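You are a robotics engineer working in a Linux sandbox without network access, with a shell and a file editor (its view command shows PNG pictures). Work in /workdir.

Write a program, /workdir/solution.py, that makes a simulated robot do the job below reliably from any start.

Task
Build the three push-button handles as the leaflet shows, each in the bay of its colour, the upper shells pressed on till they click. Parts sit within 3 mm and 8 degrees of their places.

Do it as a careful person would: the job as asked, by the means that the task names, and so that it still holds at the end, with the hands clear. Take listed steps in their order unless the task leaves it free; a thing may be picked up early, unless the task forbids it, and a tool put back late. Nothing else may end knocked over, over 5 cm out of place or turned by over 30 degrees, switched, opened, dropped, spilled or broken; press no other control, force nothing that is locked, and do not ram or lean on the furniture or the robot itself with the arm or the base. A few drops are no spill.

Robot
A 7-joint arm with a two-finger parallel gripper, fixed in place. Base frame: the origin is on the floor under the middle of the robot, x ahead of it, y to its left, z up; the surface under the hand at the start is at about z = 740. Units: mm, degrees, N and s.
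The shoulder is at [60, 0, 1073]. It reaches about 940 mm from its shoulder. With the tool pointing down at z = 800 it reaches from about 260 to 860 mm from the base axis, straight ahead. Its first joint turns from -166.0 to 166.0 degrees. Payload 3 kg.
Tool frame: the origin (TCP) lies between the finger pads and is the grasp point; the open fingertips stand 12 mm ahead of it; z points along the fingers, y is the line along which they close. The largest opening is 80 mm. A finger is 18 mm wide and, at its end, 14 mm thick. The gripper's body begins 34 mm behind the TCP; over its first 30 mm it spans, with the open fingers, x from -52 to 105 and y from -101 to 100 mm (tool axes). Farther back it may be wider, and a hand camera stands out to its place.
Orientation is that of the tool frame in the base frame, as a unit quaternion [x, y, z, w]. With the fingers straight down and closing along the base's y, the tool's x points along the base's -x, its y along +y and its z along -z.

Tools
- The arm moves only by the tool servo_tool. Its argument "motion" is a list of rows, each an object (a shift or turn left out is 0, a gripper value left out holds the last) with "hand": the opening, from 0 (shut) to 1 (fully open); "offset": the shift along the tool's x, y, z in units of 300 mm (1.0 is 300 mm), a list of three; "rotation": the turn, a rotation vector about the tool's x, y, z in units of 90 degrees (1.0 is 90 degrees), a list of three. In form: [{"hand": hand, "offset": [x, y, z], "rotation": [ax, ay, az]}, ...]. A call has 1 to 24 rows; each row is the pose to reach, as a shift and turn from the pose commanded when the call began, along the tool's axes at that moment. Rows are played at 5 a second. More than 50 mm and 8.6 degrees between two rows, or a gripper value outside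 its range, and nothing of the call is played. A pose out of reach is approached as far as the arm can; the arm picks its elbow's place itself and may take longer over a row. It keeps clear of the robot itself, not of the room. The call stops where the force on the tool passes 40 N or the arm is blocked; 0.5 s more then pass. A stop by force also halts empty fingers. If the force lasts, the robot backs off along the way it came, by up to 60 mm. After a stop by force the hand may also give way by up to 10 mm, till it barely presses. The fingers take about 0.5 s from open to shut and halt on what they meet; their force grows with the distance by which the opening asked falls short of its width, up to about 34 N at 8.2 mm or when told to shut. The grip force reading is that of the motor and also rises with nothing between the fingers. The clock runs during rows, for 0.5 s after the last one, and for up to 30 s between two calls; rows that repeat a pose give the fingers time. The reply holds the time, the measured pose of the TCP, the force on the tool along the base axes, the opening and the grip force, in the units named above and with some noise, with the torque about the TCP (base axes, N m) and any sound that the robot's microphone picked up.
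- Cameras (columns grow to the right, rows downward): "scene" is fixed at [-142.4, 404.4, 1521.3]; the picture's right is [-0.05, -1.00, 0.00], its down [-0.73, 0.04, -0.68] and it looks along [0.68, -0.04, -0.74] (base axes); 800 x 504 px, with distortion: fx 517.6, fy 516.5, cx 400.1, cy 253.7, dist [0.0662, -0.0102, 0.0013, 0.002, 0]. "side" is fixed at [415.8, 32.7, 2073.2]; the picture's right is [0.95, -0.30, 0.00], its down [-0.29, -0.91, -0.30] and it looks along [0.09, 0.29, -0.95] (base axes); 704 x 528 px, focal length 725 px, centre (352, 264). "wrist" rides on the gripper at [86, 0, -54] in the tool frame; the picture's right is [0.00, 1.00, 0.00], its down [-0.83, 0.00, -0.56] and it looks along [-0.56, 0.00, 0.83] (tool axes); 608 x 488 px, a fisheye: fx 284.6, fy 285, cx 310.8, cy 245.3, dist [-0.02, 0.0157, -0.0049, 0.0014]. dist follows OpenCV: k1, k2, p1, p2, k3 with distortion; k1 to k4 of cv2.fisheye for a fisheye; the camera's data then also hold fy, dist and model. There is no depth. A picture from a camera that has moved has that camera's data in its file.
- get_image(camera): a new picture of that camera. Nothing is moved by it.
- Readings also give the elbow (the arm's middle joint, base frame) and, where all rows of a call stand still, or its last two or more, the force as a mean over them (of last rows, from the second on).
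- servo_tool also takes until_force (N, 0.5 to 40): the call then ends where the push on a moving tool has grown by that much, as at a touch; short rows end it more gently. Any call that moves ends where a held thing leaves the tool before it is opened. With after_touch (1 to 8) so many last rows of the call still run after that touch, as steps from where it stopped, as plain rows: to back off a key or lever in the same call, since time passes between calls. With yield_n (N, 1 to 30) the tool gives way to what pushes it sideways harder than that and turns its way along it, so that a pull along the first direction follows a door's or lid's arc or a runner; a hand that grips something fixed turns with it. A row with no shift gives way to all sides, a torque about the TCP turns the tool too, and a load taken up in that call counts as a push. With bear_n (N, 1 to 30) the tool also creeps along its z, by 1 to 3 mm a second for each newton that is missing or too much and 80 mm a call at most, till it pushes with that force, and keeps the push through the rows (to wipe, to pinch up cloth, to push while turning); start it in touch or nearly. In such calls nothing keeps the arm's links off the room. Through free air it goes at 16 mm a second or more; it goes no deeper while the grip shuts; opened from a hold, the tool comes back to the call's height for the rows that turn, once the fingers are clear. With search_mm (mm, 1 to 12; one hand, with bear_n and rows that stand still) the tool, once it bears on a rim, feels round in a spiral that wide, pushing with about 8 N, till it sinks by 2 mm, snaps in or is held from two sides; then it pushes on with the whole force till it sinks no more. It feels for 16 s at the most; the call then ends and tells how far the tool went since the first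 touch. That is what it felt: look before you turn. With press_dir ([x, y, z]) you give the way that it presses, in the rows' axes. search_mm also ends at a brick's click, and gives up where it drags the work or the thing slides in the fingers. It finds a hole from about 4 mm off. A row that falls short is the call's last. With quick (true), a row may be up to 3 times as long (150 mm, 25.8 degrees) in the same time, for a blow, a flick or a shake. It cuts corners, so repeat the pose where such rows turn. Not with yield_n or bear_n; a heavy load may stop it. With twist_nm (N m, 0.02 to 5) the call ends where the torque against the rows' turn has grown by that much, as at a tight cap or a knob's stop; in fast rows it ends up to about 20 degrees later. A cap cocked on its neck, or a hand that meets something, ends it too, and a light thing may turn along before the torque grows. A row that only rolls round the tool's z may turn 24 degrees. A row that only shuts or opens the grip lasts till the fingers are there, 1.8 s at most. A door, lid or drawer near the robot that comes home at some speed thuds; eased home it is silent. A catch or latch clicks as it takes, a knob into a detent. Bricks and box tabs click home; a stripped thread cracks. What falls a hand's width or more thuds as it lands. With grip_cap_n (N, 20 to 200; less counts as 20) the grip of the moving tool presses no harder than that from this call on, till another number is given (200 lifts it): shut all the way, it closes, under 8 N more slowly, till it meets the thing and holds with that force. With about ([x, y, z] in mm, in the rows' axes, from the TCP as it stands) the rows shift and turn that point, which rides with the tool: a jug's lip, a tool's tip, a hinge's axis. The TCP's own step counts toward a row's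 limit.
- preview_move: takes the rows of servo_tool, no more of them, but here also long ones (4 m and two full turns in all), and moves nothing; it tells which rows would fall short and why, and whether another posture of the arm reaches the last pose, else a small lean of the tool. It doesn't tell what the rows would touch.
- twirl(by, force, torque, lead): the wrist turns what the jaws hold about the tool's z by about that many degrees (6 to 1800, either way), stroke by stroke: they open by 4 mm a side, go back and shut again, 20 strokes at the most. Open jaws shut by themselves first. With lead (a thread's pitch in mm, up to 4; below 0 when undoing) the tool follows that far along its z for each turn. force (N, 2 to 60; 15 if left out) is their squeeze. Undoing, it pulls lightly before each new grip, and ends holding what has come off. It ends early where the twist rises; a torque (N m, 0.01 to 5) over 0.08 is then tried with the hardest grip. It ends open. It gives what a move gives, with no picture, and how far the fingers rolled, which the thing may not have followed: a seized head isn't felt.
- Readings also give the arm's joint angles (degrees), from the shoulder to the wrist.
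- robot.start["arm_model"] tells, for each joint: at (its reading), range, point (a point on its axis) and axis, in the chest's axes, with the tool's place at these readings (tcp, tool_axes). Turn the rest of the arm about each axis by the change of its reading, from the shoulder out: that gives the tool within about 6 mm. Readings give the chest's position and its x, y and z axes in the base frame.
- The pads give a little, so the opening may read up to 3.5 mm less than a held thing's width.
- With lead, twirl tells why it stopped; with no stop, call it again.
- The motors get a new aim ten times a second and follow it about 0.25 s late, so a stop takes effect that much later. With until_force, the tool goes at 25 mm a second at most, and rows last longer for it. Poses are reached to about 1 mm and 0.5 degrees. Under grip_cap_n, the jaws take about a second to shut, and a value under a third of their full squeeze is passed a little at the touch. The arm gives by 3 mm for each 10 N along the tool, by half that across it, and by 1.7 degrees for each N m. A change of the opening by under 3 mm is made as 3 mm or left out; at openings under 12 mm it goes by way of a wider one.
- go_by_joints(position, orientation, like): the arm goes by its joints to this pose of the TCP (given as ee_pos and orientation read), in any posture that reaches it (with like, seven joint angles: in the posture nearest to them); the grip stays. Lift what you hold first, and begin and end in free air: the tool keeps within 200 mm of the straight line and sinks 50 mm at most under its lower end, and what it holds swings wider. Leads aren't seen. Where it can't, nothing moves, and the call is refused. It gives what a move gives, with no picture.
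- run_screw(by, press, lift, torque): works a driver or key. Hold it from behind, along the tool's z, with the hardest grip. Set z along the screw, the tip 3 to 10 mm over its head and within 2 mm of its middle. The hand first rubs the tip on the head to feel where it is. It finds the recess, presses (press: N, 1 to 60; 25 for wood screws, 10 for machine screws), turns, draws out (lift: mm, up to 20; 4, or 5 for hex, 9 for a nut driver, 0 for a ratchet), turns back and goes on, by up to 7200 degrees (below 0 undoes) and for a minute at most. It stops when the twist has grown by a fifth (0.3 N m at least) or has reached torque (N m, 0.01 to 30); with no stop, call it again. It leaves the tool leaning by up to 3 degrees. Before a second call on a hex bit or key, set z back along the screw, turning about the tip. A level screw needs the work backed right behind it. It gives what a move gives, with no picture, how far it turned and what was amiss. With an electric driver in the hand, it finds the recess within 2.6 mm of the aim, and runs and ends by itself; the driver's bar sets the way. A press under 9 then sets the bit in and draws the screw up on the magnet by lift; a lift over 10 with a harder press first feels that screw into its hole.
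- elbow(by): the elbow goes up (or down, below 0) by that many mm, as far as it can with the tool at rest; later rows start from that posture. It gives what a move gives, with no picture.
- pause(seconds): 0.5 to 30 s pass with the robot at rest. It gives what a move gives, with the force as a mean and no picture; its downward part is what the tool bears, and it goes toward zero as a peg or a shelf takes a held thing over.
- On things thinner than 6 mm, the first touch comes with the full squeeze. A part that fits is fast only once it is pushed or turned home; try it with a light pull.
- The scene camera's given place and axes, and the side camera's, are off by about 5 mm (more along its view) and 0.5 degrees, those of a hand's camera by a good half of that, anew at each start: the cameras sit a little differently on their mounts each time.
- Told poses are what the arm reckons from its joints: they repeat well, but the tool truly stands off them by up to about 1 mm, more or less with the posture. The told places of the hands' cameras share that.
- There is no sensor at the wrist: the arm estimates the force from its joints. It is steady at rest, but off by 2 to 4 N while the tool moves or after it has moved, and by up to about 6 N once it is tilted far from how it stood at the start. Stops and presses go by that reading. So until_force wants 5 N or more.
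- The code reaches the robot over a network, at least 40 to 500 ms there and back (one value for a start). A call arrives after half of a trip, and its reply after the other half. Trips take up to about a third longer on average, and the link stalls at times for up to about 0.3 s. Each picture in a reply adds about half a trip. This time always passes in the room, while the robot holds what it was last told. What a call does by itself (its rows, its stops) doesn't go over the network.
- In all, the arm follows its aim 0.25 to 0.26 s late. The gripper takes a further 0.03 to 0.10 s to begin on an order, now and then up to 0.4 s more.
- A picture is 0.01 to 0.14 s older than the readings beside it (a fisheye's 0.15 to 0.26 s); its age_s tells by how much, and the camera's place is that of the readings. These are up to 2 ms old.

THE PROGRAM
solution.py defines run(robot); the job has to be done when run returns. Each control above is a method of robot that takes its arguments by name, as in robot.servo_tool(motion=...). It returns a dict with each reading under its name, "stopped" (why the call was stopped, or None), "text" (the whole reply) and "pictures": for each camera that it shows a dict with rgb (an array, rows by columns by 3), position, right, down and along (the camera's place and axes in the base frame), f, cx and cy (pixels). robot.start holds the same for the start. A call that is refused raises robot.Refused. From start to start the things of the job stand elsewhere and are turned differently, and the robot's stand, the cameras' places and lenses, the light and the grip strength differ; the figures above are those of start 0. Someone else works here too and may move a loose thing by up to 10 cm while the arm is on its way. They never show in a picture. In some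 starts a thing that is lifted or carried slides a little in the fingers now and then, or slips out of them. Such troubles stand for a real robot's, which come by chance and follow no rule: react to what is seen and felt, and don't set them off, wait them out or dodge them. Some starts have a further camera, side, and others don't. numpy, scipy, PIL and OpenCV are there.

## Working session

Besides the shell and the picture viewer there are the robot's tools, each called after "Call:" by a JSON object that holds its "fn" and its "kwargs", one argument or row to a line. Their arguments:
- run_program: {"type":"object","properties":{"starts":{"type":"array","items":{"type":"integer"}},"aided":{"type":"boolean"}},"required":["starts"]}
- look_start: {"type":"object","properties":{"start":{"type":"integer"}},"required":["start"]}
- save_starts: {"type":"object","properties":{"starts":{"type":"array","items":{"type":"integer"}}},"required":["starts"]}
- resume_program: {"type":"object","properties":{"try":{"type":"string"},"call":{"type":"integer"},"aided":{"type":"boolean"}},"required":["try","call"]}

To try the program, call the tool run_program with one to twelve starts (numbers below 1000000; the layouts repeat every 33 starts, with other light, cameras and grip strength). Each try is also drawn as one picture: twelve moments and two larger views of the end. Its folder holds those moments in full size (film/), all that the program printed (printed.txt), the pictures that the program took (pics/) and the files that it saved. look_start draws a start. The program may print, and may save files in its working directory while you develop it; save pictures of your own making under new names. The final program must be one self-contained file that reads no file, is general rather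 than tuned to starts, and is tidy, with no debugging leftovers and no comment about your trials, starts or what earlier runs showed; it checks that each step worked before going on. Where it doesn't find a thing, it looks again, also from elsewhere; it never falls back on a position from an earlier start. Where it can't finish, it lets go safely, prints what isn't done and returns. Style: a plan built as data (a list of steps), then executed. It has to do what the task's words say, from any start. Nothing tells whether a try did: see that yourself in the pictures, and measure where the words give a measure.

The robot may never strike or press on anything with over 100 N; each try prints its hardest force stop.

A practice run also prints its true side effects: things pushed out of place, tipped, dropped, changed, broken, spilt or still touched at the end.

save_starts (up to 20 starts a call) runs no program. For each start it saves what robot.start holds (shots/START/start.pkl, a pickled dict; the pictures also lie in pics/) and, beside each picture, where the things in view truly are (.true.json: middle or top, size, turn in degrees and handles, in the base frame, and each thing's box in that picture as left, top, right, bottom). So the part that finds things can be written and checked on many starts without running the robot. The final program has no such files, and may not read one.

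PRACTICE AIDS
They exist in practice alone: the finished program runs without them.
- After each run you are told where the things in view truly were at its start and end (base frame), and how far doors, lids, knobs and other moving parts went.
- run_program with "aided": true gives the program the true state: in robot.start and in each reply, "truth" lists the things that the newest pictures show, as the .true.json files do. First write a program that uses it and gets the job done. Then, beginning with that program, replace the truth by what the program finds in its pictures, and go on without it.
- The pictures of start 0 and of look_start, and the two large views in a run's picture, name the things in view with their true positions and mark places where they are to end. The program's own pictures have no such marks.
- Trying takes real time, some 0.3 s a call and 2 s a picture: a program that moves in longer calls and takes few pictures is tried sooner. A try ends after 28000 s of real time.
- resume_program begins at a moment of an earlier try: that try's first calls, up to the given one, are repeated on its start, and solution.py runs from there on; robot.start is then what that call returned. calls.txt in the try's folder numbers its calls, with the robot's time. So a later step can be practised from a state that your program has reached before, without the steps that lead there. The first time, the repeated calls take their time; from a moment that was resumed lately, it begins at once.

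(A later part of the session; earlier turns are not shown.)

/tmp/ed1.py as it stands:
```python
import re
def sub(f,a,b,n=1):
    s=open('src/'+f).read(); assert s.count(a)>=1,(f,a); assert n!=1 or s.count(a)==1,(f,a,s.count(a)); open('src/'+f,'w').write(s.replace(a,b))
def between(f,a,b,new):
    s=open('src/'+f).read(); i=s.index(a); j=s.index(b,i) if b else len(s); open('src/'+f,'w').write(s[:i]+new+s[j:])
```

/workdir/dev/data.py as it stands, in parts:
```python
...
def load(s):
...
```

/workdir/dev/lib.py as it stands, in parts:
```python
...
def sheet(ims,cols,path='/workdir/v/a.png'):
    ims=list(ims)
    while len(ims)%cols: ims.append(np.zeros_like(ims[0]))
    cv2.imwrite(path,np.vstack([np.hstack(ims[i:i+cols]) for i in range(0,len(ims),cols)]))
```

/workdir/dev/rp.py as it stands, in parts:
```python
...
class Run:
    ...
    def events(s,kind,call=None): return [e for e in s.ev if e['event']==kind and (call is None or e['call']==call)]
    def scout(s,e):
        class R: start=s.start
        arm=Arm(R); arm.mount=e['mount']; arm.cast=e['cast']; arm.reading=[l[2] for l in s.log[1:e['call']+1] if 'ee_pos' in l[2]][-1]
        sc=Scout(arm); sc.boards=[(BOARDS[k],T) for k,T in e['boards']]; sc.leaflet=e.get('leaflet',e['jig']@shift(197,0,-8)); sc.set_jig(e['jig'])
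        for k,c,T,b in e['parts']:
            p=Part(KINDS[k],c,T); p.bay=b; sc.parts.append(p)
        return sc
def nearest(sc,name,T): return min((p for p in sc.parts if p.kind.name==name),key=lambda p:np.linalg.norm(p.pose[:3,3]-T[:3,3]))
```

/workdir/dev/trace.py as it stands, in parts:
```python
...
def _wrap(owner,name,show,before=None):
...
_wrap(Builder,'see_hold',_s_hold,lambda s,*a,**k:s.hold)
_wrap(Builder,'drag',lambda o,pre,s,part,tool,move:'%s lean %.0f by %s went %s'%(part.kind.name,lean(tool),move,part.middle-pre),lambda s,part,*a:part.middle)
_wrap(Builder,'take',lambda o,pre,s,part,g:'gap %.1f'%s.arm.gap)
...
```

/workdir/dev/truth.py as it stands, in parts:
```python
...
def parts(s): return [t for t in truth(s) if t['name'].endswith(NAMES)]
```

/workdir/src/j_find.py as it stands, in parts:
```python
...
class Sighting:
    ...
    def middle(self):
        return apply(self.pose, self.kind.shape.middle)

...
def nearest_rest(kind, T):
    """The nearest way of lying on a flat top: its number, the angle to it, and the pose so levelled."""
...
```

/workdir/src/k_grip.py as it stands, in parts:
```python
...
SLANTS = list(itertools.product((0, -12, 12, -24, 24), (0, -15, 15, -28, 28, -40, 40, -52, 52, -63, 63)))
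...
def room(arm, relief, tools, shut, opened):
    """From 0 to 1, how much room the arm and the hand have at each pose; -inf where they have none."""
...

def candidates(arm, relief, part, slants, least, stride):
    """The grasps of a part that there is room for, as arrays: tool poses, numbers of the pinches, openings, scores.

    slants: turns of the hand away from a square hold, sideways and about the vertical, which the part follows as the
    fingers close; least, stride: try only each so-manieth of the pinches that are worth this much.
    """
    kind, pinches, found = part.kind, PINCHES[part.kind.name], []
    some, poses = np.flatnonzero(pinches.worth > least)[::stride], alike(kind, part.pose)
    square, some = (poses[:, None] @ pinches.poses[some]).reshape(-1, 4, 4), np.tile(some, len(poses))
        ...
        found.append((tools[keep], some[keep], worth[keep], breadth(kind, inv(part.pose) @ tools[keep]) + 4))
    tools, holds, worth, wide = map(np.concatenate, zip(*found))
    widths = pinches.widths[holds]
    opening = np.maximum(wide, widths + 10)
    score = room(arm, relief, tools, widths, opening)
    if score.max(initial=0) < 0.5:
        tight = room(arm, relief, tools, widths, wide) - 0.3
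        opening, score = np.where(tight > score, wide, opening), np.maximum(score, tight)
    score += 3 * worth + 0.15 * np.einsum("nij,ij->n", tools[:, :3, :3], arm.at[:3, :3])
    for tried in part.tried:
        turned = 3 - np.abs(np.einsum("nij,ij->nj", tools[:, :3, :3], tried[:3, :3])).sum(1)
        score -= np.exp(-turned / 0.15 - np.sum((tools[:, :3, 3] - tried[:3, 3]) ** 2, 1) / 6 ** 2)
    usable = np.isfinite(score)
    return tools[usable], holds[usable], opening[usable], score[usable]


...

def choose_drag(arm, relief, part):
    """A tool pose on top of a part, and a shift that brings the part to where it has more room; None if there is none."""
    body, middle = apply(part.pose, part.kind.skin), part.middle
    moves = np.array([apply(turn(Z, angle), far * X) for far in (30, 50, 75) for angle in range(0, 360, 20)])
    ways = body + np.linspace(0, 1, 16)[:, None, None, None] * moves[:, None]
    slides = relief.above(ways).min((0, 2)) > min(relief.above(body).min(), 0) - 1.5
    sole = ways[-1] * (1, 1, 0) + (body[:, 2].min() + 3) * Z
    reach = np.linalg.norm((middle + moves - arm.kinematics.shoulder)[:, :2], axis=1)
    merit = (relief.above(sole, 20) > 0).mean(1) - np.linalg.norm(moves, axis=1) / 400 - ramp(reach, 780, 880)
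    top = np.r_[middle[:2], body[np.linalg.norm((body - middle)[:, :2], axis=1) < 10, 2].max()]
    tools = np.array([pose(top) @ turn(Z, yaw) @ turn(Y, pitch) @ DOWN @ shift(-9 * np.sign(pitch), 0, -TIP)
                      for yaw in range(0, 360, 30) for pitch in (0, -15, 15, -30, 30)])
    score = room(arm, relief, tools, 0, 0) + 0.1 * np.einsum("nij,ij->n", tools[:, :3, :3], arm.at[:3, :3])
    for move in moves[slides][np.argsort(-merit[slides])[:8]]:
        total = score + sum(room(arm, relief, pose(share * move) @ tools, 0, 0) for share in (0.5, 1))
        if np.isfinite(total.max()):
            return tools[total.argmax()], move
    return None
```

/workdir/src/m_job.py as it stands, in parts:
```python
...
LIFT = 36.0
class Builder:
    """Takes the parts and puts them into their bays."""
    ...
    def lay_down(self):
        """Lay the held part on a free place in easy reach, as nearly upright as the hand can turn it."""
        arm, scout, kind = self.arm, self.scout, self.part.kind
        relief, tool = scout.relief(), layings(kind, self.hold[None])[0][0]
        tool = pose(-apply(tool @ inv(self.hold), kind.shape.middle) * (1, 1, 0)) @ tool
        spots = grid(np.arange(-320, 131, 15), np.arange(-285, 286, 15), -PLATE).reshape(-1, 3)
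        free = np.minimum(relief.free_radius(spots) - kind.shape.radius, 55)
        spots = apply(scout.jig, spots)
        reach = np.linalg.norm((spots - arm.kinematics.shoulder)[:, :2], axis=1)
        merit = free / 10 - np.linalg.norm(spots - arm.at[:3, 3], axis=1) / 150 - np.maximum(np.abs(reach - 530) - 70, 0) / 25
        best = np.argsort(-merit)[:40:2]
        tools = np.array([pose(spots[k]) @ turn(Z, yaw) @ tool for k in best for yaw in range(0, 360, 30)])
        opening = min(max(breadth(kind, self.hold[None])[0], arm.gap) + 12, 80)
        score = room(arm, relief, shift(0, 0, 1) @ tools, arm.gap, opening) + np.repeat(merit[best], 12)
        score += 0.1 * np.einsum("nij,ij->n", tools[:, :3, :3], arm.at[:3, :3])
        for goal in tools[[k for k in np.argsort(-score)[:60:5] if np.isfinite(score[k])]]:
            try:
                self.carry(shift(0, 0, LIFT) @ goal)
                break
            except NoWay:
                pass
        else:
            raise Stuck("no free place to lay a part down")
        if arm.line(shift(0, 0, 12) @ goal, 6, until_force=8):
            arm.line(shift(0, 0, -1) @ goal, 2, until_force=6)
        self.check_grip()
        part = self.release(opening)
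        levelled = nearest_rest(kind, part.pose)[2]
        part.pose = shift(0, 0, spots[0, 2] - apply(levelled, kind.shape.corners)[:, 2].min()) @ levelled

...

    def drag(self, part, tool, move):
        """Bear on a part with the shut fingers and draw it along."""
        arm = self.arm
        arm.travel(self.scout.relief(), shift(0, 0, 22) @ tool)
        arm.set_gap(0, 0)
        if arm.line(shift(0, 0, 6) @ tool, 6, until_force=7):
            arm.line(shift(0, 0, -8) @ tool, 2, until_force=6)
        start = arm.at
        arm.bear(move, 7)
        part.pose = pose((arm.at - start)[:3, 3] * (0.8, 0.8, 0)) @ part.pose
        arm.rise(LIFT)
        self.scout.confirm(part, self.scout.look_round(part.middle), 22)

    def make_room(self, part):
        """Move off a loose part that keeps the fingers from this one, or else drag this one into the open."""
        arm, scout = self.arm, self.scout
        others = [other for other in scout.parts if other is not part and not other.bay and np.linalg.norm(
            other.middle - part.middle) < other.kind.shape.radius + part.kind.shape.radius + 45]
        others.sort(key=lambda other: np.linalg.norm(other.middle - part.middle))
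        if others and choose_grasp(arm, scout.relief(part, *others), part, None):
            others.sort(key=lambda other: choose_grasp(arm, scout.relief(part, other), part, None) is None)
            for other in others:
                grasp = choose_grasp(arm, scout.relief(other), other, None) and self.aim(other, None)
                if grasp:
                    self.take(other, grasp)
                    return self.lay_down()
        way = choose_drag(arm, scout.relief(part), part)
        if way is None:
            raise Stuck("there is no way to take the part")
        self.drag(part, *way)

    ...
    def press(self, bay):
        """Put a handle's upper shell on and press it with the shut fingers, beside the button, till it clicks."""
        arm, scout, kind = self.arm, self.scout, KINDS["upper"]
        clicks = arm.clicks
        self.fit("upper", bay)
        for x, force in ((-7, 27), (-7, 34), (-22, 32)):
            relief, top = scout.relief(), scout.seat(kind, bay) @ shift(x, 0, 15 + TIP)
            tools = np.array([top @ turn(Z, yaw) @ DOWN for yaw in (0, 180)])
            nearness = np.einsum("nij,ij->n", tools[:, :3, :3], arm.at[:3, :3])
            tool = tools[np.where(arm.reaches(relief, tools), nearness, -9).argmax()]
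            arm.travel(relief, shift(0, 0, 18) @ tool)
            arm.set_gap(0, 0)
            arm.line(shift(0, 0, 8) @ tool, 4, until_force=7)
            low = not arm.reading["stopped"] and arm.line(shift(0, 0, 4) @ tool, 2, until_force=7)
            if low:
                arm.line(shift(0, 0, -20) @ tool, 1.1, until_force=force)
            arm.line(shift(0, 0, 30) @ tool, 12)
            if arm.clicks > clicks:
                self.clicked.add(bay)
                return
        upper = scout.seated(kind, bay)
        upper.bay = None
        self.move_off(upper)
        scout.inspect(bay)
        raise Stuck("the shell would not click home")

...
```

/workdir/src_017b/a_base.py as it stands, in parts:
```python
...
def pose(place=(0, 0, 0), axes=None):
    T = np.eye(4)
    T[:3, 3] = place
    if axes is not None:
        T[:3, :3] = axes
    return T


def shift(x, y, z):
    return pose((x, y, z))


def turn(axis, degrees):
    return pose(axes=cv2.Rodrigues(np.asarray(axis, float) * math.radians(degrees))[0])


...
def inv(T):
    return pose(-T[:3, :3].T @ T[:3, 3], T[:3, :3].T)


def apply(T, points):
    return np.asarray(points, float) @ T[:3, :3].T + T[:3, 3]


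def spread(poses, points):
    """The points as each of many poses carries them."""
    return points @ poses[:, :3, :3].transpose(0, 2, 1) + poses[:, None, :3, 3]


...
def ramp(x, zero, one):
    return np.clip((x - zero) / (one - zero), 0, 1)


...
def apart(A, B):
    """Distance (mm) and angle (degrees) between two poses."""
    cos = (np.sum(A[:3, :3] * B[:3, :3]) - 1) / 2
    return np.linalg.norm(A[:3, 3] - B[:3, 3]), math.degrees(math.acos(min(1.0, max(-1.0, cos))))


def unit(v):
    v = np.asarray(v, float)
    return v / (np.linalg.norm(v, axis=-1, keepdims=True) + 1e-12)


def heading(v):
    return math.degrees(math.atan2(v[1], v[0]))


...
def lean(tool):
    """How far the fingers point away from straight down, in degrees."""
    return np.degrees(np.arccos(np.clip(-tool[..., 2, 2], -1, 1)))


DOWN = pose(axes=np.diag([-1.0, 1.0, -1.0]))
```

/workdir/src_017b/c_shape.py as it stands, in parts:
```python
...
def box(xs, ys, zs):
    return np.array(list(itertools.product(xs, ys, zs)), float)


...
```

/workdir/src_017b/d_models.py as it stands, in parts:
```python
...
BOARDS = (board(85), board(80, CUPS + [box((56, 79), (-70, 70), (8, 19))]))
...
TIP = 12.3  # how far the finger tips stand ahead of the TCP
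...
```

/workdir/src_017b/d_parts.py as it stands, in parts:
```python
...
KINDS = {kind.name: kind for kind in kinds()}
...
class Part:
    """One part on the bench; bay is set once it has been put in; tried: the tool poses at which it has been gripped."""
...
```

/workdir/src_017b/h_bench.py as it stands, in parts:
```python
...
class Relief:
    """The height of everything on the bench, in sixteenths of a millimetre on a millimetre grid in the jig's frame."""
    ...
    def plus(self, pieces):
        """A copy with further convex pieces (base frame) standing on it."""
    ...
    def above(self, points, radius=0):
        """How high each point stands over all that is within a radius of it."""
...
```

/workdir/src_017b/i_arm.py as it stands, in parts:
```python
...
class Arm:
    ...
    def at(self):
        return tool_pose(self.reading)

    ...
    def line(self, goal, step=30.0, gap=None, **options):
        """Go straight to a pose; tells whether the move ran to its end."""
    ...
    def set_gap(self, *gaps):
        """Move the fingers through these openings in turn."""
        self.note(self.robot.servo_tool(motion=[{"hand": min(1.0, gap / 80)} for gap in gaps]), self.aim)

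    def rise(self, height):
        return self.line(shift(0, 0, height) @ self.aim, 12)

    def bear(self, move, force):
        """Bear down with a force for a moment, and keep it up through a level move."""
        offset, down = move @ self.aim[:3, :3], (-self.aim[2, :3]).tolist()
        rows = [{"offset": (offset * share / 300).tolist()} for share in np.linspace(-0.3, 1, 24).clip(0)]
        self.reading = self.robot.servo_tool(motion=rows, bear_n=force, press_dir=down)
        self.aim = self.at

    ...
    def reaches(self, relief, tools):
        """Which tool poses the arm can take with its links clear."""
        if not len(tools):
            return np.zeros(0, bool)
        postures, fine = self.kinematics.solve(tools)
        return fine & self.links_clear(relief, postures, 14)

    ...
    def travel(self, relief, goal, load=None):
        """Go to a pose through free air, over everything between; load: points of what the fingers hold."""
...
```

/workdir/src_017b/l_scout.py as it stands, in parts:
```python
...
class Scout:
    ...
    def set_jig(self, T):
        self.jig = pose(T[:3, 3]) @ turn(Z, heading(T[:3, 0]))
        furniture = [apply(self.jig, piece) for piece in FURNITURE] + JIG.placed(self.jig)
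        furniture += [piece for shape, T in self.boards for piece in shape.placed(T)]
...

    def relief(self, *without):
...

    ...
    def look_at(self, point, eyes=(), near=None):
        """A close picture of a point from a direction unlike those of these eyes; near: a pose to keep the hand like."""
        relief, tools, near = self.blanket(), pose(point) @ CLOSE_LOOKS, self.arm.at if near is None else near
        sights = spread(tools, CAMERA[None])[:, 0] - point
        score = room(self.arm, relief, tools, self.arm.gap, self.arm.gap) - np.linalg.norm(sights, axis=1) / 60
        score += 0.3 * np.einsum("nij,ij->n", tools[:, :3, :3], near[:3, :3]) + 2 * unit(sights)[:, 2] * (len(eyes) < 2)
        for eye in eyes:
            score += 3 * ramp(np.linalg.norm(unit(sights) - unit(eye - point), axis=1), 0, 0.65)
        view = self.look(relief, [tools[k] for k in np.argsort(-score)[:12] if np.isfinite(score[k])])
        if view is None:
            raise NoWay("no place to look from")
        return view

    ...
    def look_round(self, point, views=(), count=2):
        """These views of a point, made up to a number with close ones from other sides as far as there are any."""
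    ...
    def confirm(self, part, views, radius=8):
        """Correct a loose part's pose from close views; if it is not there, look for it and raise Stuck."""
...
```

```bash
cd /workdir; sed -n '/feel_height/,$p' runs/019_start35/trace.txt | cut -c1-190 | sed -n 8,62p; echo; sed -n '/feel_height/,$p' runs/017_start2/trace.txt | cut -c1-190 | sed -n 8,36p
```

```text
[116] let_go button at [-169.97 -164.75   -8.6 ] yaw -74.8 tilt 0.2 F [0.7, -0.8, 0.4] (0.0s)
[117] ===== fit the lower in the red bay t=195
[117] choose_grasp NONE (0.4s)
[125] identify CLEAR red lower mid [550.6 640.1 752.3] r 2487 e 0.65/0.53 p 0.96 b 0  yaw 125.9 tilt 37.5 views [120, 125] (2.9s)
[125] choose_grasp NONE (0.4s)
[125] choose_grasp NONE (0.4s)
[129]     servo_tool stop: stopped in row 5: touch [] z 33.1 F [0.7, -0.7, 0.9] gap 0.0
[137] identify CLEAR red lower mid [565.5 646.8 748.6] r 615 e 0.57/0.45 p 0.91 b 0  yaw 121.1 tilt 97.6 views [134, 137] (3.8s)
[137] drag lower lean 15 by [ 25.  -43.3   0. ] went [14.89  6.72 -3.72] (4.9s)
[137] choose_grasp NONE (0.4s)
[145] identify CLEAR red lower mid [568.1 647.6 746.6] r 3895 e 0.75/0.74 p 0.97 b 0  yaw 121.5 tilt 0.0 views [142, 145] (0.7s)
[145] choose_grasp NONE (0.5s)
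[145] choose_grasp NONE (0.6s)
[151]     servo_tool stop: stopped in row 5: touch [] z 21.2 F [0.9, -0.9, 0.1] gap 0.0
[161] identify POOR red lower mid [586.4 619.9 760.8] r 505 e 0.24/0.17 p 0.74 b 0  yaw 108.9 tilt 29.5 views [158, 161] (6.0s)
[173] identify CLEAR red lower mid [591.8 627.  746.9] r 1551 e 0.61/0.59 p 0.95 b 0  yaw 125.2 tilt 0.0 views [170, 173] (3.1s)
[173] search known 15 missing [] (3.5s)
[173] lose lower at [577.91 589.4  746.59] (4.2s)
[173] STUCK the part is not where it was expected
[173] ===== fit the lower in the red bay t=288
[173] choose_grasp NONE (0.5s)
[179] identify CLEAR red lower mid [591.4 627.  746.9] r 2995 e 0.68/0.78 p 0.95 b 0  yaw 125.1 tilt 0.0 views [176, 179] (0.9s)
[179] choose_grasp NONE (0.6s)
[179] choose_grasp NONE (0.6s)
[185]     servo_tool stop: stopped in row 5: touch [] z 21.0 F [0.4, -0.9, 1.1] gap 0.0
[195] identify CLEAR red lower mid [599.9 619.7 746.7] r 3692 e 0.73/0.76 p 0.98 b 0  yaw 124.9 tilt 0.0 views [190, 195] (1.2s)
[195] drag lower lean 15 by [ -5.21 -29.54   0.  ] went [ 8.44 -7.32 -0.21] (2.4s)
[195] choose_grasp NONE (0.5s)
[201] identify CLEAR red lower mid [599.9 619.  746.7] r 4133 e 0.74/0.72 p 0.97 b 0  yaw 124.8 tilt 0.0 views [198, 201] (1.0s)
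[201] choose_grasp NONE (0.5s)
[201] choose_grasp NONE (0.5s)
[207]     servo_tool stop: stopped in row 4: touch [] z 21.2 F [-0.4, -1.8, 0.1] gap 0.0
[208]     servo_tool stop: stopped in row 23: the force on the tool passed its limit at 40 N (the [] z 6.1 F [0.6, 0.0, 0.5] gap 10.1
[217] identify CLEAR red lower mid [598.5 622.1 746.9] r 3645 e 0.73/0.78 p 0.98 b 0  yaw 132.6 tilt 0.0 views [212, 217] (4.1s)
[217] drag lower lean 15 by [-15.   -25.98   0.  ] went [-1.39  3.12  0.19] (5.2s)
[217] choose_grasp NONE (0.4s)
[223] identify CLEAR red lower mid [598.6 621.2 746.7] r 4221 e 0.76/0.73 p 0.97 b 0  yaw 132.5 tilt 0.0 views [220, 223] (0.8s)
[223] choose_grasp NONE (0.5s)
[223] choose_grasp NONE (0.5s)
[229]     servo_tool stop: stopped in row 4: touch [] z 21.2 F [0.8, -2.1, 2.2] gap 0.0
[241] identify CLEAR red lower mid [598.4 625.  746.8] r 3369 e 0.73/0.77 p 0.98 b 0  yaw 140.7 tilt 0.0 views [236, 241] (2.4s)
[241] drag lower lean 15 by [-15.   -25.98   0.  ] went [-0.11  3.79  0.13] (3.5s)
[241] choose_grasp NONE (0.3s)
[247] identify CLEAR red lower mid [598.1 624.5 746.5] r 3844 e 0.73/0.71 p 0.98 b 0  yaw 140.6 tilt 0.0 views [244, 247] (0.9s)
[247] choose_grasp NONE (0.5s)
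[247] choose_grasp NONE (0.6s)
[253]     servo_tool stop: stopped in row 5: touch [] z 20.7 F [1.2, -1.9, 1.2] gap 0.0
[265] identify CLEAR red lower mid [604.9 626.7 746.6] r 1885 e 0.68/0.55 p 0.97 b 0  yaw 134.0 tilt 0.0 views [260, 265] (3.6s)
[265] drag lower lean 15 by [ -5.21 -29.54   0.  ] went [6.78 2.22 0.17] (4.8s)
[265] choose_grasp NONE (0.5s)
[273] identify CLEAR red lower mid [604.6 625.9 747. ] r 3424 e 0.77/0.75 p 0.98 b 0  yaw 133.9 tilt 0.0 views [270, 273] (1.0s)
[273] choose_grasp NONE (0.5s)
[273] choose_grasp NONE (0.6s)
[279]     servo_tool stop: stopped in row 5: touch [] z 20.8 F [0.9, -2.3, 0.2] gap 0.0
[291] identify CLEAR red lower mid [605.5 626.  746.7] r 1823 e 0.64/0.75 p 0.98 b 0  yaw 134.3 tilt 0.0 views [286, 291] (3.2s)

[108] let_go button at [-169.7  -164.73   -8.12] yaw -75.1 tilt 0.0 F [1.2, 1.3, -1.0] (0.0s)
[109] ===== fit the lower in the red bay t=193
[109] choose_grasp NONE (0.4s)
[115] identify CLEAR red lower mid [551.4 639.2 753.1] r 2370 e 0.65/0.53 p 0.96 b 0  yaw 125.9 tilt 37.7 views [112, 115] (0.8s)
[115] choose_grasp NONE (0.3s)
[115] choose_grasp NONE (0.3s)
[119]     servo_tool stop: stopped in row 6: touch [] z 33.1 F [1.2, 0.0, 0.2] gap 0.0
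[127] identify POOR red lower mid [580.4 627.4 748.4] r 1088 e 0.31/0.34 p 0.66 b 0  yaw -63.0 tilt 14.0 views [124, 127] (2.5s)
[139] identify fair red lower mid [576.1 638.8 747.7] r 1205 e 0.45/0.49 p 0.85 b 0  yaw 117.5 tilt 0.0 views [136, 130] (1.6s)
[145] identify CLEAR red lower mid [575.1 641.5 747.3] r 2628 e 0.64/0.81 p 0.97 b 0  yaw 117.1 tilt 5.1 views [142, 145] (1.3s)
[145] search known 15 missing [] (4.1s)
[145] lose lower at [571.52 605.56 738.7 ] (4.9s)
[145] STUCK the part is not where it was expected
[146] ===== fit the lower in the red bay t=259
[146] choose_grasp NONE (0.7s)
[152] identify CLEAR red lower mid [574.5 641.2 747.1] r 4179 e 0.81/0.76 p 0.97 b 0  yaw 117.1 tilt 0.0 views [149, 152] (1.3s)
[152] choose_grasp NONE (0.8s)
[152] choose_grasp NONE (0.8s)
[158]     servo_tool stop: stopped in row 5: touch [] z 20.5 F [1.0, -1.1, -0.5] gap 0.0
[168] identify CLEAR red lower mid [603.7 604.4 747.5] r 2887 e 0.53/0.54 p 0.94 b 0  yaw -61.7 tilt 0.0 views [163, 168] (1.6s)
[168] drag lower lean 15 by [  8.68 -49.24   0.  ] went [ 29.21 -36.79   0.42] (2.6s)
[168] choose_grasp lower direct False firm False w 34 open 79 lean 20 roll -0 yaw -114 tip [-0.68  0.    9.37] (0.3s)
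[177] identify CLEAR red lower mid [601.1 610.7 748.4] r 2250 e 0.58/0.46 p 0.94 b 0  yaw 118.4 tilt 12.1 views [171, 177] (1.1s)
[177] choose_grasp lower direct False firm False w 34 open 77 lean 10 roll -0 yaw -111 tip [0.69 0.   7.31] (0.3s)
[182] take gap 69.4 (0.1s)
[185]     servo_tool stop: stopped in row 7: touch [] z 11.8 F [0.9, 0.2, 1.5] gap 69.4
[186] let_go lower at [-173.61   74.85   -7.54] yaw 15.3 tilt 0.2 F [1.0, 0.1, 1.2] (0.0s)
[187] choose_grasp lower direct True firm True w 34 open 44 lean 0 roll -0 yaw -120 tip [0.   0.   4.25] (0.7s)
[194] identify POOR red lower mid [373.1 375.  757. ] r -605 e 0.15/0.16 p -0.01 b 0  yaw -51.1 tilt 90.0 views [190, 194] (0.8s)
```

View /workdir/runs/019_start35/film.png

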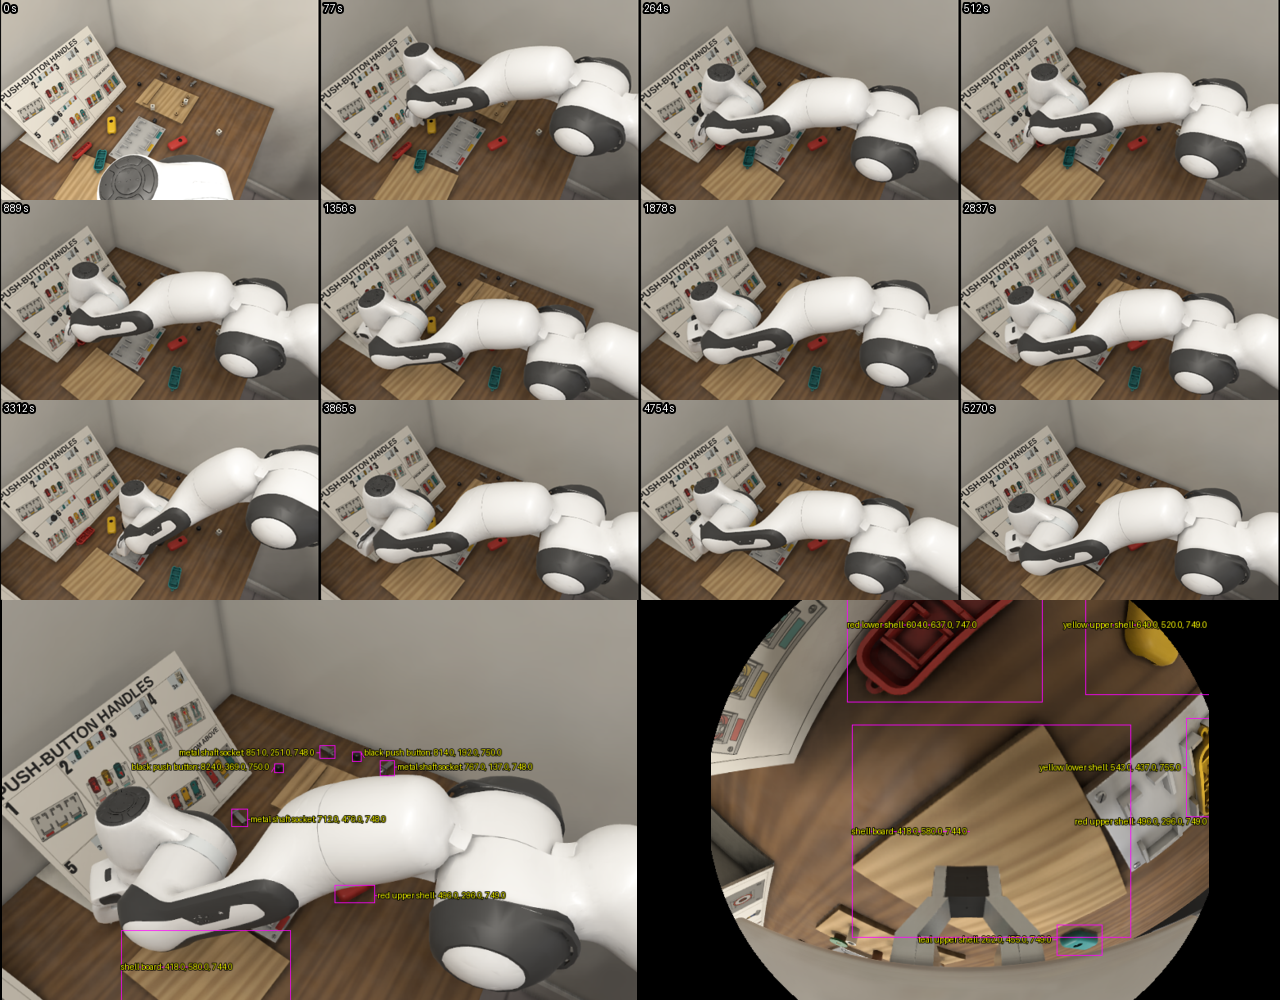

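```bash
cd /workdir; export OMP_NUM_THREADS=1 OPENBLAS_NUM_THREADS=1; cat > /tmp/e4.py <<'EOF'
exec(open('/tmp/ed1.py').read())
sub('k_grip.py','''    score += 3 * worth + 0.15 * np.einsum("nij,ij->n", tools[:, :3, :3], arm.at[:3, :3])
    for tried in part.tried:
        turned = 3 - np.abs(np.einsum("nij,ij->nj", tools[:, :3, :3], tried[:3, :3])).sum(1)
        score -= np.exp(-turned / 0.15 - np.sum((tools[:, :3, 3] - tried[:3, 3]) ** 2, 1) / 6 ** 2)
''','''    score += 3 * worth + 0.15 * likeness(tools, arm.at) - staleness(part, tools)
''')
sub('k_grip.py','''def candidates(''','''def staleness(part, tools):
    """For each tool pose, about how often the like of it has been tried on a part."""
    count = np.zeros(len(tools))
    for tried in part.tried:
        turned = 3 - np.abs(np.einsum("nij,ij->nj", tools[:, :3, :3], tried[:3, :3])).sum(1)
        count += np.exp(-turned / 0.15 - np.sum((tools[:, :3, 3] - tried[:3, 3]) ** 2, 1) / 6 ** 2)
    return count


def candidates(''')
sub('a_base.py','''def unit(v):''','''def likeness(poses, T):
    """From -1 to 3, how nearly each of many poses is turned as T is."""
    return np.einsum("nij,ij->n", poses[:, :3, :3], T[:3, :3])


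def unit(v):''')
sub('l_scout.py','0.3 * np.einsum("nij,ij->n", tools[:, :3, :3], near[:3, :3])','0.3 * likeness(tools, near)')
sub('m_job.py','score += 0.1 * np.einsum("nij,ij->n", tools[:, :3, :3], arm.at[:3, :3])','score += 0.1 * likeness(tools, arm.at)')
sub('m_job.py','''            nearness = np.einsum("nij,ij->n", tools[:, :3, :3], arm.at[:3, :3])
            tool = tools[np.where(arm.reaches(relief, tools), nearness, -9).argmax()]
''','''            tool = tools[np.where(arm.reaches(relief, tools), likeness(tools, arm.at), -9).argmax()]
''')
between('k_grip.py','def choose_drag(',None,'''# ---------------------------------------------------------------- ways to slide a part that can't be taken where it lies

SHUT_PADS = box((-9, 9), (-14, 14), (-2, TIP))
POINTINGS = np.array([turn(Z, yaw) @ turn(Y, pitch) @ DOWN
                      for yaw in range(0, 360, 30) for pitch in (0, -15, 15, -30, 30)])


def slides(arm, relief, part):
    """The level shifts that bring a part into the open without a step up, with their merits, the best first."""
    kind, body, found = part.kind, apply(part.pose, part.kind.skin), []
    flat = nearest_rest(kind, part.pose)[2]
    for far, angle in itertools.product((30, 50, 75), range(0, 360, 20)):
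        move = apply(turn(Z, angle), far * X)
        if relief.above(body + np.linspace(0 * move, move, 16)[:, None]).min() > min(relief.above(body).min(), 0) - 1.5:
            moved = pose(move) @ flat
            moved[2, 3] -= relief.above(apply(moved, kind.skin)).min()
            sole = (body + move) * (1, 1, 0) + (body[:, 2].min() + 3) * Z
            reach = np.linalg.norm((part.middle + move - arm.kinematics.shoulder)[:2])
            merit = (relief.above(sole, 20) > 0).mean() - far / 400 - ramp(reach, 780, 880)
            for slants, worth in ((SLANTS[:1], 1), (SLANTS[3:7], 0.5)):
                if len(candidates(arm, relief, Part(kind, None, moved), slants, 0.8, 25)[0]):
                    merit += worth
                    break
            found.append((merit, move))
    return sorted(found, key=lambda option: -option[0])


def pushes(relief, part, move):
    """Tool poses from which the shut fingers push a part along from behind, and how squarely each one does."""
    body, ahead = apply(part.pose, part.kind.skin) - part.middle, unit(move)
    left, hands, found = np.cross(Z, ahead), turn(Z, heading(move)) @ POINTINGS, []
    pads = spread(hands, SHUT_PADS)
    for aside in (0, -14, 14) if part.kind.is_shell else (0,):
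        lane = body[np.abs(body @ left - aside) < 18]
        rear, tools = (lane @ ahead).min(), hands.copy()
        tools[:, :3, 3] = part.middle + np.outer(rear - 3 - (pads @ ahead).max(1), ahead)
        tools[:, :3, 3] += np.outer(aside - TIP * hands[:, :3, 2] @ left, left)
        tips = spread(tools, SHUT_PADS) + np.linspace(0 * move, move, 12)[:, None, None]
        tools[:, 2, 3] += 2.5 - relief.above(tips, 2).min((0, 2))
        overlap = part.middle[2] + lane[lane @ ahead < rear + 8, 2].max() - tools[:, 2, 3] - pads[..., 2].min(1)
        square = np.abs(unit(hands[:, :2, 1]) @ np.c_[ahead, left][:2]).max(1)
        found.append((tools, np.where(overlap > 4, 3 * (square - 1) - abs(aside) / 40 + ramp(overlap, 4, 10), -np.inf)))
    return map(np.concatenate, zip(*found))


def drags(part):
    """Tool poses at which the shut fingers bear on top of a part."""
    body = apply(part.pose, part.kind.skin)
    top = np.r_[part.middle[:2], body[np.linalg.norm((body - part.middle)[:, :2], axis=1) < 10, 2].max()]
    return np.array([pose(top) @ hand @ shift(9 * np.sign(-hand[2, 0].round(3)), 0, -TIP) for hand in POINTINGS])


def choose_slide(arm, relief, part):
    """A tool pose, its shift, and whether it pushes the part from behind or else bears on it; None if there is none."""
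    crowded, best = relief.plus(part.pieces), (-np.inf, None)
    for (merit, move), behind in itertools.product(slides(arm, relief, part)[:14], (True, False)):
        tools, score = pushes(relief, part, move) if behind else (drags(part), -1.5 - (part.kind.name == "lower"))
        score = score + room(arm, crowded if behind else relief, tools, 0, 0) + 0.1 * likeness(tools, arm.at)
        score += room(arm, relief, pose(move) @ tools, 0, 0) / 2 + room(arm, relief, pose(move / 2) @ tools, 0, 0) / 2
        score += 2 * merit - 1.5 * staleness(part, tools)
        if score.max() > best[0]:
            best = (score.max(), (tools[score.argmax()], move, behind))
    return best[1]
''')
between('m_job.py','    def drag(','    def make_room(','''    def slide(self, part, tool, move, behind):
        """Push a part along with the shut fingers, or bear on it and draw it along."""
        arm = self.arm
        part.tried.append(tool)
        arm.set_gap(0, 0)
        arm.travel(self.scout.relief(), shift(0, 0, 26) @ tool)
        if arm.line(shift(0, 0, 12 if behind else 6) @ tool, 6, until_force=7):
            arm.line(shift(0, 0, 0 if behind else -8) @ tool, 2, until_force=6)
        start = arm.at
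        if not behind:
            arm.bear(move, 7)
        elif apart(start, tool)[0] < 2:
            arm.line(pose(move + 4 * unit(move)) @ tool, 3, until_force=8)
            arm.line(pose(-3 * unit(move)) @ arm.aim)
        part.pose = pose((arm.at - start)[:3, 3] * (0.85, 0.85, 0)) @ part.pose
        arm.rise(LIFT)
        self.scout.confirm(part, self.scout.look_round(part.middle), 22)

''')
sub('m_job.py','or else drag this one','or else slide this one')
sub('m_job.py','choose_drag(','choose_slide(')
sub('m_job.py','self.drag(part, *way)','self.slide(part, *way)')
EOF
python3 /tmp/e4.py; python3 - <<'EOF'
s=open('/workdir/dev/trace.py').read()
s=s.replace("""_wrap(Builder,'drag',lambda o,pre,s,part,tool,move:'%s lean %.0f by %s went %s'%(part.kind.name,lean(tool),move,part.middle-pre)""","""_wrap(Builder,'slide',lambda o,pre,s,part,tool,move,behind:'%s behind %s lean %.0f by %s went %s'%(part.kind.name,behind,lean(tool),move,part.middle-pre)""")
open('/workdir/dev/trace.py','w').write(s)
EOF
cat > dev/t52.py <<'EOF'
from rp import *
ims=[]
for a in sys.argv[1:]:
    n,c=a.split(':'); r=Run(n); e=[g for g in r.events('grasp') if g['call']<=int(c) and g['part'][0] in ('lower','upper','socket')][-1]
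    sc=r.scout(e); part=nearest(sc,e['part'][0],e['part'][2]); t=time.time(); rel=sc.relief(part)
    S=slides(sc.arm,rel,part); t1=time.time()-t
    w=choose_slide(sc.arm,rel,part); print(a,part.kind.name,len(S),[(round(m,1),round(heading(v)),round(np.linalg.norm(v))) for m,v in S[:5]],'%.1f %.1fs'%(t1,time.time()-t-t1),w and (w[2],round(lean(w[0])),round(heading(w[1])),round(np.linalg.norm(w[1])),apply(inv(part.pose)@w[0],(0,0,TIP))))
    H=sc.relief().heights; im=cv2.applyColorMap(np.clip((H/16+8)*7,0,255).astype(np.uint8),cv2.COLORMAP_BONE); im=cv2.resize(im,None,fx=2,fy=2,interpolation=0)
    px=lambda p:np.round(2*(apply(inv(sc.jig),p)[...,:2]-Relief.ORIGIN)[...,::-1]).astype(np.int32)
    if w:
        cv2.polylines(im,[cv2.convexHull(px(apply(w[0],SHUT_PADS[SHUT_PADS[:,2]>0])))],True,(0,0,255) if w[2] else (0,255,0),2); tip=apply(w[0],(0,0,TIP)); cv2.arrowedLine(im,tuple(map(int,px(tip))),tuple(map(int,px(tip+w[1]))),(0,200,255),2)
    c=px(part.middle); ims.append(cv2.getRectSubPix(im,(400,400),(float(c[0]),float(c[1])))[::-1,::-1])
sheet(ims,4)
EOF
cd dev; python3 t52.py 019_start35:125 019_start35:145 019_start35:201 019_start35:273 019_start35:3000 018_start19:127 018_start21:408 014_start25:158 017_start4:585 017_start11:229 014_start3:288 017_start6:584
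```

```text
019_start35:125 lower 12 [(np.float64(1.0), -60, 75), (np.float64(0.7), -60, 50), (np.float64(0.5), -40, 50), (np.float64(0.4), -40, 30), (np.float64(0.3), -40, 75)] 0.9 4.6s (True, 15, -60, 75, array([62.62, -3.7 , 12.68]))
019_start35:145 lower 7 [(np.float64(1.1), -80, 75), (np.float64(0.9), -60, 75), (np.float64(0.5), -60, 50), (np.float64(0.4), -80, 30), (np.float64(0.3), -60, 30)] 0.7 2.4s (True, 30, -60, 75, array([63.34, 12.39,  7.83]))
019_start35:201 lower 13 [(np.float64(1.2), -120, 30), (np.float64(1.1), -100, 30), (np.float64(1.1), -120, 50), (np.float64(1.0), -140, 50), (np.float64(0.7), -140, 30)] 1.0 4.4s (True, 30, -60, 30, array([63.81,  9.01,  7.72]))
019_start35:273 lower 16 [(np.float64(1.2), -120, 50), (np.float64(1.1), -140, 50), (np.float64(0.7), -120, 30), (np.float64(0.6), -100, 30), (np.float64(0.6), -140, 30)] 0.7 4.0s (True, 15, -60, 30, array([63.41, -0.41,  7.62]))
019_start35:3000 lower 20 [(np.float64(1.0), -120, 50), (np.float64(0.9), -140, 50), (np.float64(0.7), -140, 30), (np.float64(0.7), -120, 30), (np.float64(0.6), -160, 30)] 0.8 3.9s (False, 15, -120, 50, array([ 5.59,  8.44, 12.67]))
018_start19:127 lower 5 [(np.float64(1.1), 0, 50), (np.float64(1.1), 0, 30), (np.float64(0.9), 180, 30), (np.float64(0.9), 180, 50), (np.float64(0.3), 180, 75)] 0.5 3.0s (True, 0, 0, 50, array([58.  ,  0.5 ,  7.43]))
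018_start21:408 lower 12 [(np.float64(1.5), 0, 75), (np.float64(1.3), 0, 50), (np.float64(1.3), 0, 30), (np.float64(1.2), 180, 30), (np.float64(1.2), 180, 50)] 0.5 6.7s (True, 0, 0, 75, array([-58.18,  -6.8 ,   4.5 ]))
014_start25:158 upper 18 [(np.float64(1.9), -140, 50), (np.float64(1.7), 160, 50), (np.float64(1.6), -120, 75), (np.float64(1.4), -140, 75), (np.float64(1.3), -160, 50)] 0.8 8.4s (True, 0, -120, 75, array([ 53.42, -18.16,  -1.68]))
017_start4:585 upper 36 [(np.float64(1.9), 140, 50), (np.float64(1.8), -160, 50), (np.float64(1.8), 160, 50), (np.float64(1.7), 180, 50), (np.float64(1.4), 140, 30)] 1.9 4.4s (True, 15, 180, 30, array([ -5.51, -34.64,   1.99]))
017_start11:229 lower 16 [(np.float64(1.6), 80, 50), (np.float64(1.6), 80, 75), (np.float64(1.3), -100, 75), (np.float64(1.2), -100, 30), (np.float64(1.2), -100, 50)] 0.5 3.6s (True, 0, 80, 50, array([ 60.06, -13.97,   2.8 ]))
014_start3:288 socket 30 [(np.float64(0.1), -120, 75), (np.float64(0.0), -100, 50), (np.float64(-0.1), 0, 30), (np.float64(-0.1), 20, 30), (np.float64(-0.1), 40, 30)] 0.6 1.7s None
017_start6:584 upper 50 [(np.float64(1.9), 180, 50), (np.float64(1.9), -160, 50), (np.float64(1.8), 160, 75), (np.float64(1.8), 180, 75), (np.float64(1.8), -160, 75)] 1.0 2.5s (True, 30, 180, 50, array([-19.96,  36.45,   4.35]))
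```

View /workdir/v/a.png

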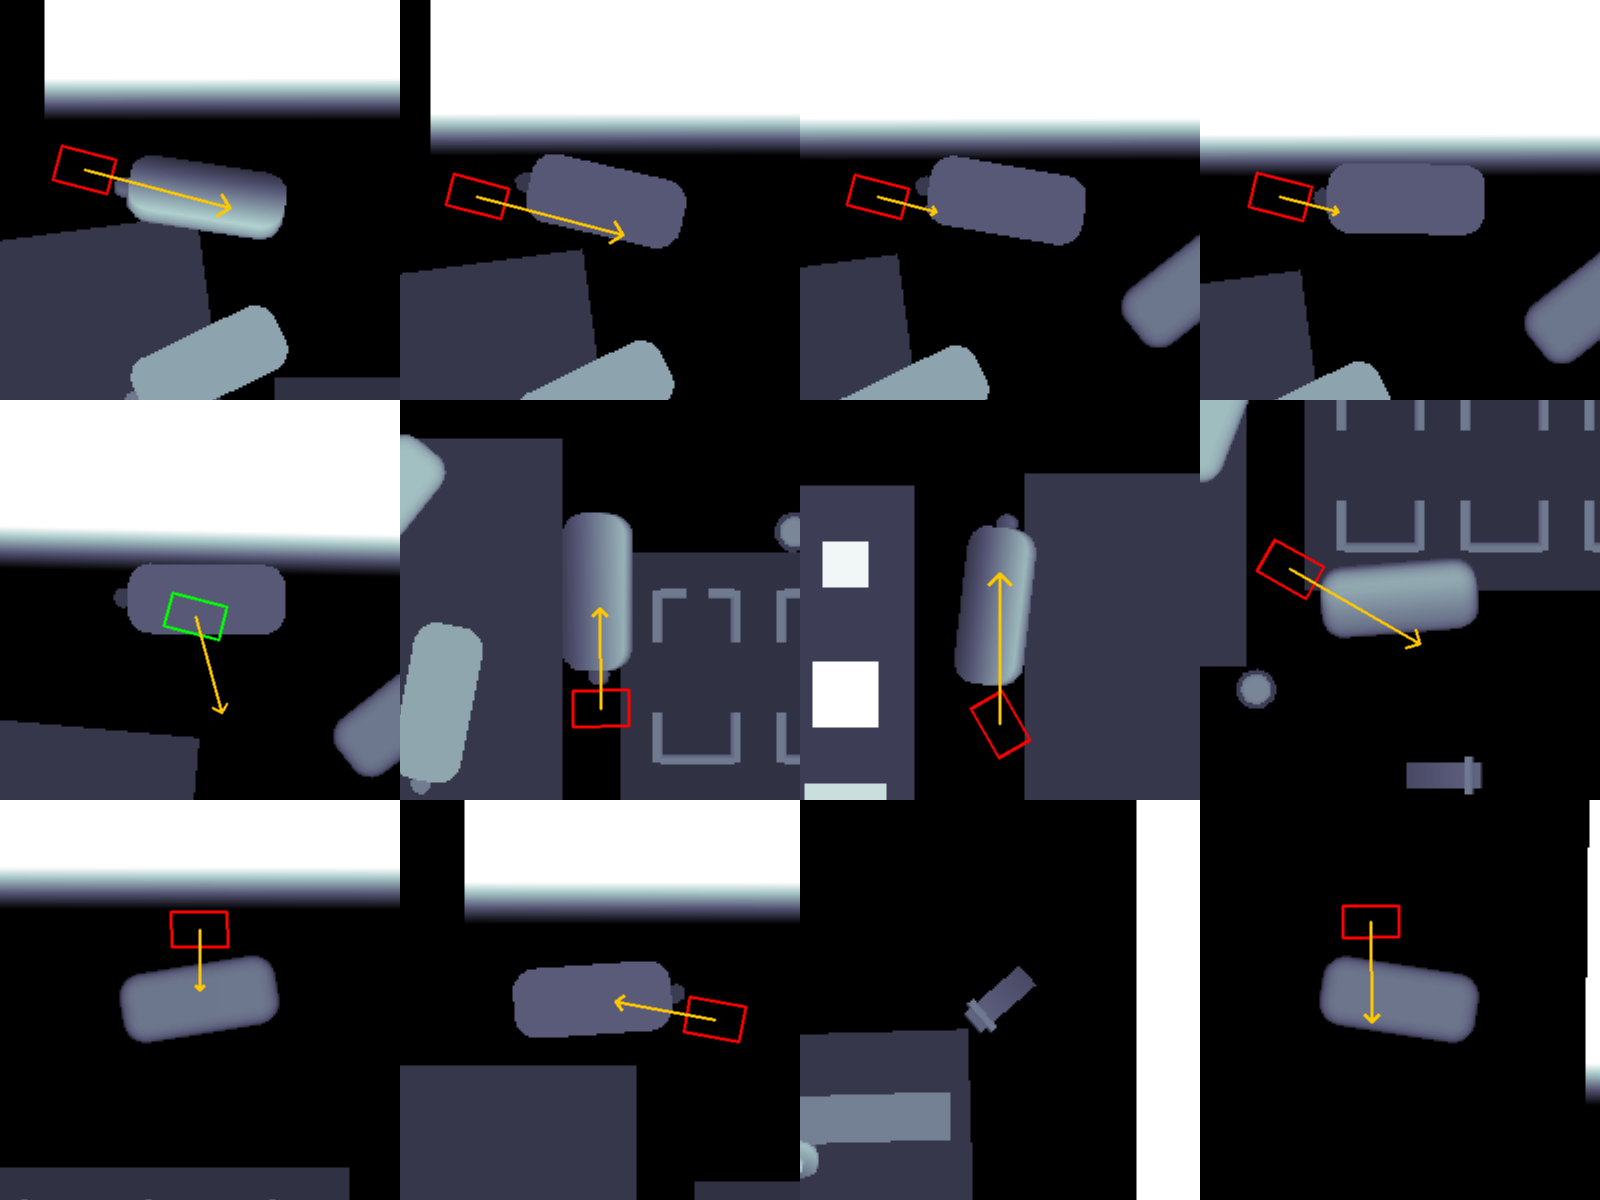

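```bash
cd /workdir; cat > /tmp/e5.py <<'EOF'
exec(open('/tmp/ed1.py').read())
sub('k_grip.py','shift(9 * np.sign(-hand[2, 0].round(3)), 0, -TIP)','shift(9 * np.sign(hand[2, 0].round(3)), 0, -TIP)')
EOF
python3 /tmp/e5.py; cat > dev/resume.py <<'EOF'

# ---- development: go on from an earlier try
import json
_B0=Builder.__init__
def _resumed(s,robot):
    start,log,ev=pickle.load(open('/workdir/runs/%s/trace.pkl'%_FROM,'rb'))
    p=json.load(open('/workdir/runs/%s/pics/000_wrist.json'%_FROM)); p['rgb']=cv2.imread('/workdir/runs/%s/pics/000_wrist.png'%_FROM)[:,:,::-1].copy()
    now=robot.start; robot.start=dict(start,pictures={'wrist':p}); _B0(s,robot)
    e=[e for e in ev if e['call']<=_CALL][-1]; arm,sc=s.arm,s.scout
    arm.mount,arm.cast=e['mount'],e['cast']; arm.reading=robot.r.pause(seconds=0.5); arm.aim=arm.at
    sc.boards=[(BOARDS[k],T) for k,T in e['boards']]; sc.leaflet=e['leaflet']; sc.set_jig(e['jig'])
    for k,c,T,b in e['parts']:
        q=Part(KINDS[k],c,T); q.bay=b; sc.parts.append(q)
Builder.__init__=_resumed
EOF
grep -n "choose_grasp NONE" runs/019_start35/trace.txt | sed -n '28,40p'; grep "drag lower\|^\[3[0-9][0-9]\] identify" runs/019_start35/trace.txt | head -24 | cut -c1-150; sed -n 325,335p runs/019_start35/calls.txt | cut -c1-120
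echo "PLAN=PLAN[:7]" > /tmp/cut.py; dev/build.sh dev/trace.py /tmp/cut.py
```

```text
110:[341] choose_grasp NONE (0.6s)
112:[347] choose_grasp NONE (0.4s)
113:[347] choose_grasp NONE (0.5s)
151:[443] choose_grasp NONE (0.3s)
153:[449] choose_grasp NONE (0.4s)
154:[449] choose_grasp NONE (0.5s)
158:[467] choose_grasp NONE (0.3s)
160:[473] choose_grasp NONE (0.4s)
161:[473] choose_grasp NONE (0.4s)
165:[491] choose_grasp NONE (0.3s)
167:[499] choose_grasp NONE (0.4s)
168:[499] choose_grasp NONE (0.3s)
172:[517] choose_grasp NONE (0.5s)
[137] drag lower lean 15 by [ 25.  -43.3   0. ] went [14.89  6.72 -3.72] (4.9s)
[195] drag lower lean 15 by [ -5.21 -29.54   0.  ] went [ 8.44 -7.32 -0.21] (2.4s)
[217] drag lower lean 15 by [-15.   -25.98   0.  ] went [-1.39  3.12  0.19] (5.2s)
[241] drag lower lean 15 by [-15.   -25.98   0.  ] went [-0.11  3.79  0.13] (3.5s)
[265] drag lower lean 15 by [ -5.21 -29.54   0.  ] went [6.78 2.22 0.17] (4.8s)
[291] drag lower lean 15 by [-15.   -25.98   0.  ] went [ 0.9   0.03 -0.24] (4.3s)
[315] identify CLEAR red lower mid [606.4 626.  746.7] r 1779 e 0.67/0.55 p 0.97 b 0  yaw 135.2 tilt 0.0 views [310, 315] (4.0s)
[315] drag lower lean 15 by [-15.   -25.98   0.  ] went [1.12 0.62 0.02] (5.2s)
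[323] identify CLEAR red lower mid [606.2 625.3 746.7] r 3321 e 0.79/0.76 p 0.98 b 0  yaw 135.1 tilt 0.0 views [320, 323] (1.0s)
[341] identify CLEAR red lower mid [605.9 625.3 746.6] r 1835 e 0.64/0.73 p 0.98 b 0  yaw 135.0 tilt 0.0 views [336, 341] (5.4s)
[341] drag lower lean 15 by [-15.   -25.98   0.  ] went [-0.25  0.03 -0.09] (6.6s)
[347] identify CLEAR red lower mid [605.7 624.3 746.8] r 3523 e 0.78/0.76 p 0.98 b 0  yaw 134.9 tilt 0.0 views [344, 347] (0.9s)
[365] identify CLEAR red lower mid [608.2 626.5 746.6] r 1699 e 0.68/0.77 p 0.97 b 0  yaw 134.6 tilt 0.0 views [360, 365] (3.8s)
[365] drag lower lean 15 by [-15.   -25.98   0.  ] went [ 2.51  2.13 -0.16] (4.9s)
[467] drag lower lean 15 by [-15.   -25.98   0.  ] went [ 1.31 -0.05  4.19] (4.6s)
[491] drag lower lean 15 by [-15.   -25.98   0.  ] went [ 4.31 -0.73 -0.1 ] (3.1s)
[517] drag lower lean 15 by [-22.98 -19.28   0.  ] went [-1.19  0.11 -0.11] (4.9s)
[539] drag lower lean 15 by [-15.   -25.98   0.  ] went [ 1.42  0.05 -0.03] (3.2s)
[563] drag lower lean 15 by [-22.98 -19.28   0.  ] went [0.41 2.77 0.15] (3.0s)
[589] drag lower lean 15 by [-15.   -25.98   0.  ] went [ 0.47 -0.03 -0.12] (5.0s)
[613] drag lower lean 15 by [-28.19 -10.26   0.  ] went [-0.67 -1.4   0.29] (6.4s)
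[638] drag lower lean 15 by [-15.   -25.98   0.  ] went [ 2.47  2.14 -0.23] (4.0s)
[662] drag lower lean 15 by [-15.   -25.98   0.  ] went [ 0.1  -1.68 -0.17] (6.2s)
[686] drag lower lean 15 by [-15.   -25.98   0.  ] went [ 1.27  1.14 -0.18] (6.3s)
325 559.3 s go_by_joints
326 560.4 s servo_tool
327 561.4 s servo_tool
328 562.6 s servo_tool
329 564.1 s servo_tool
330 569.5 s servo_tool
331 571.0 s servo_tool
332 572.1 s servo_tool
333 573.2 s go_by_joints
334 574.1 s servo_tool
335 575.2 s pause
2430 solution.py
```

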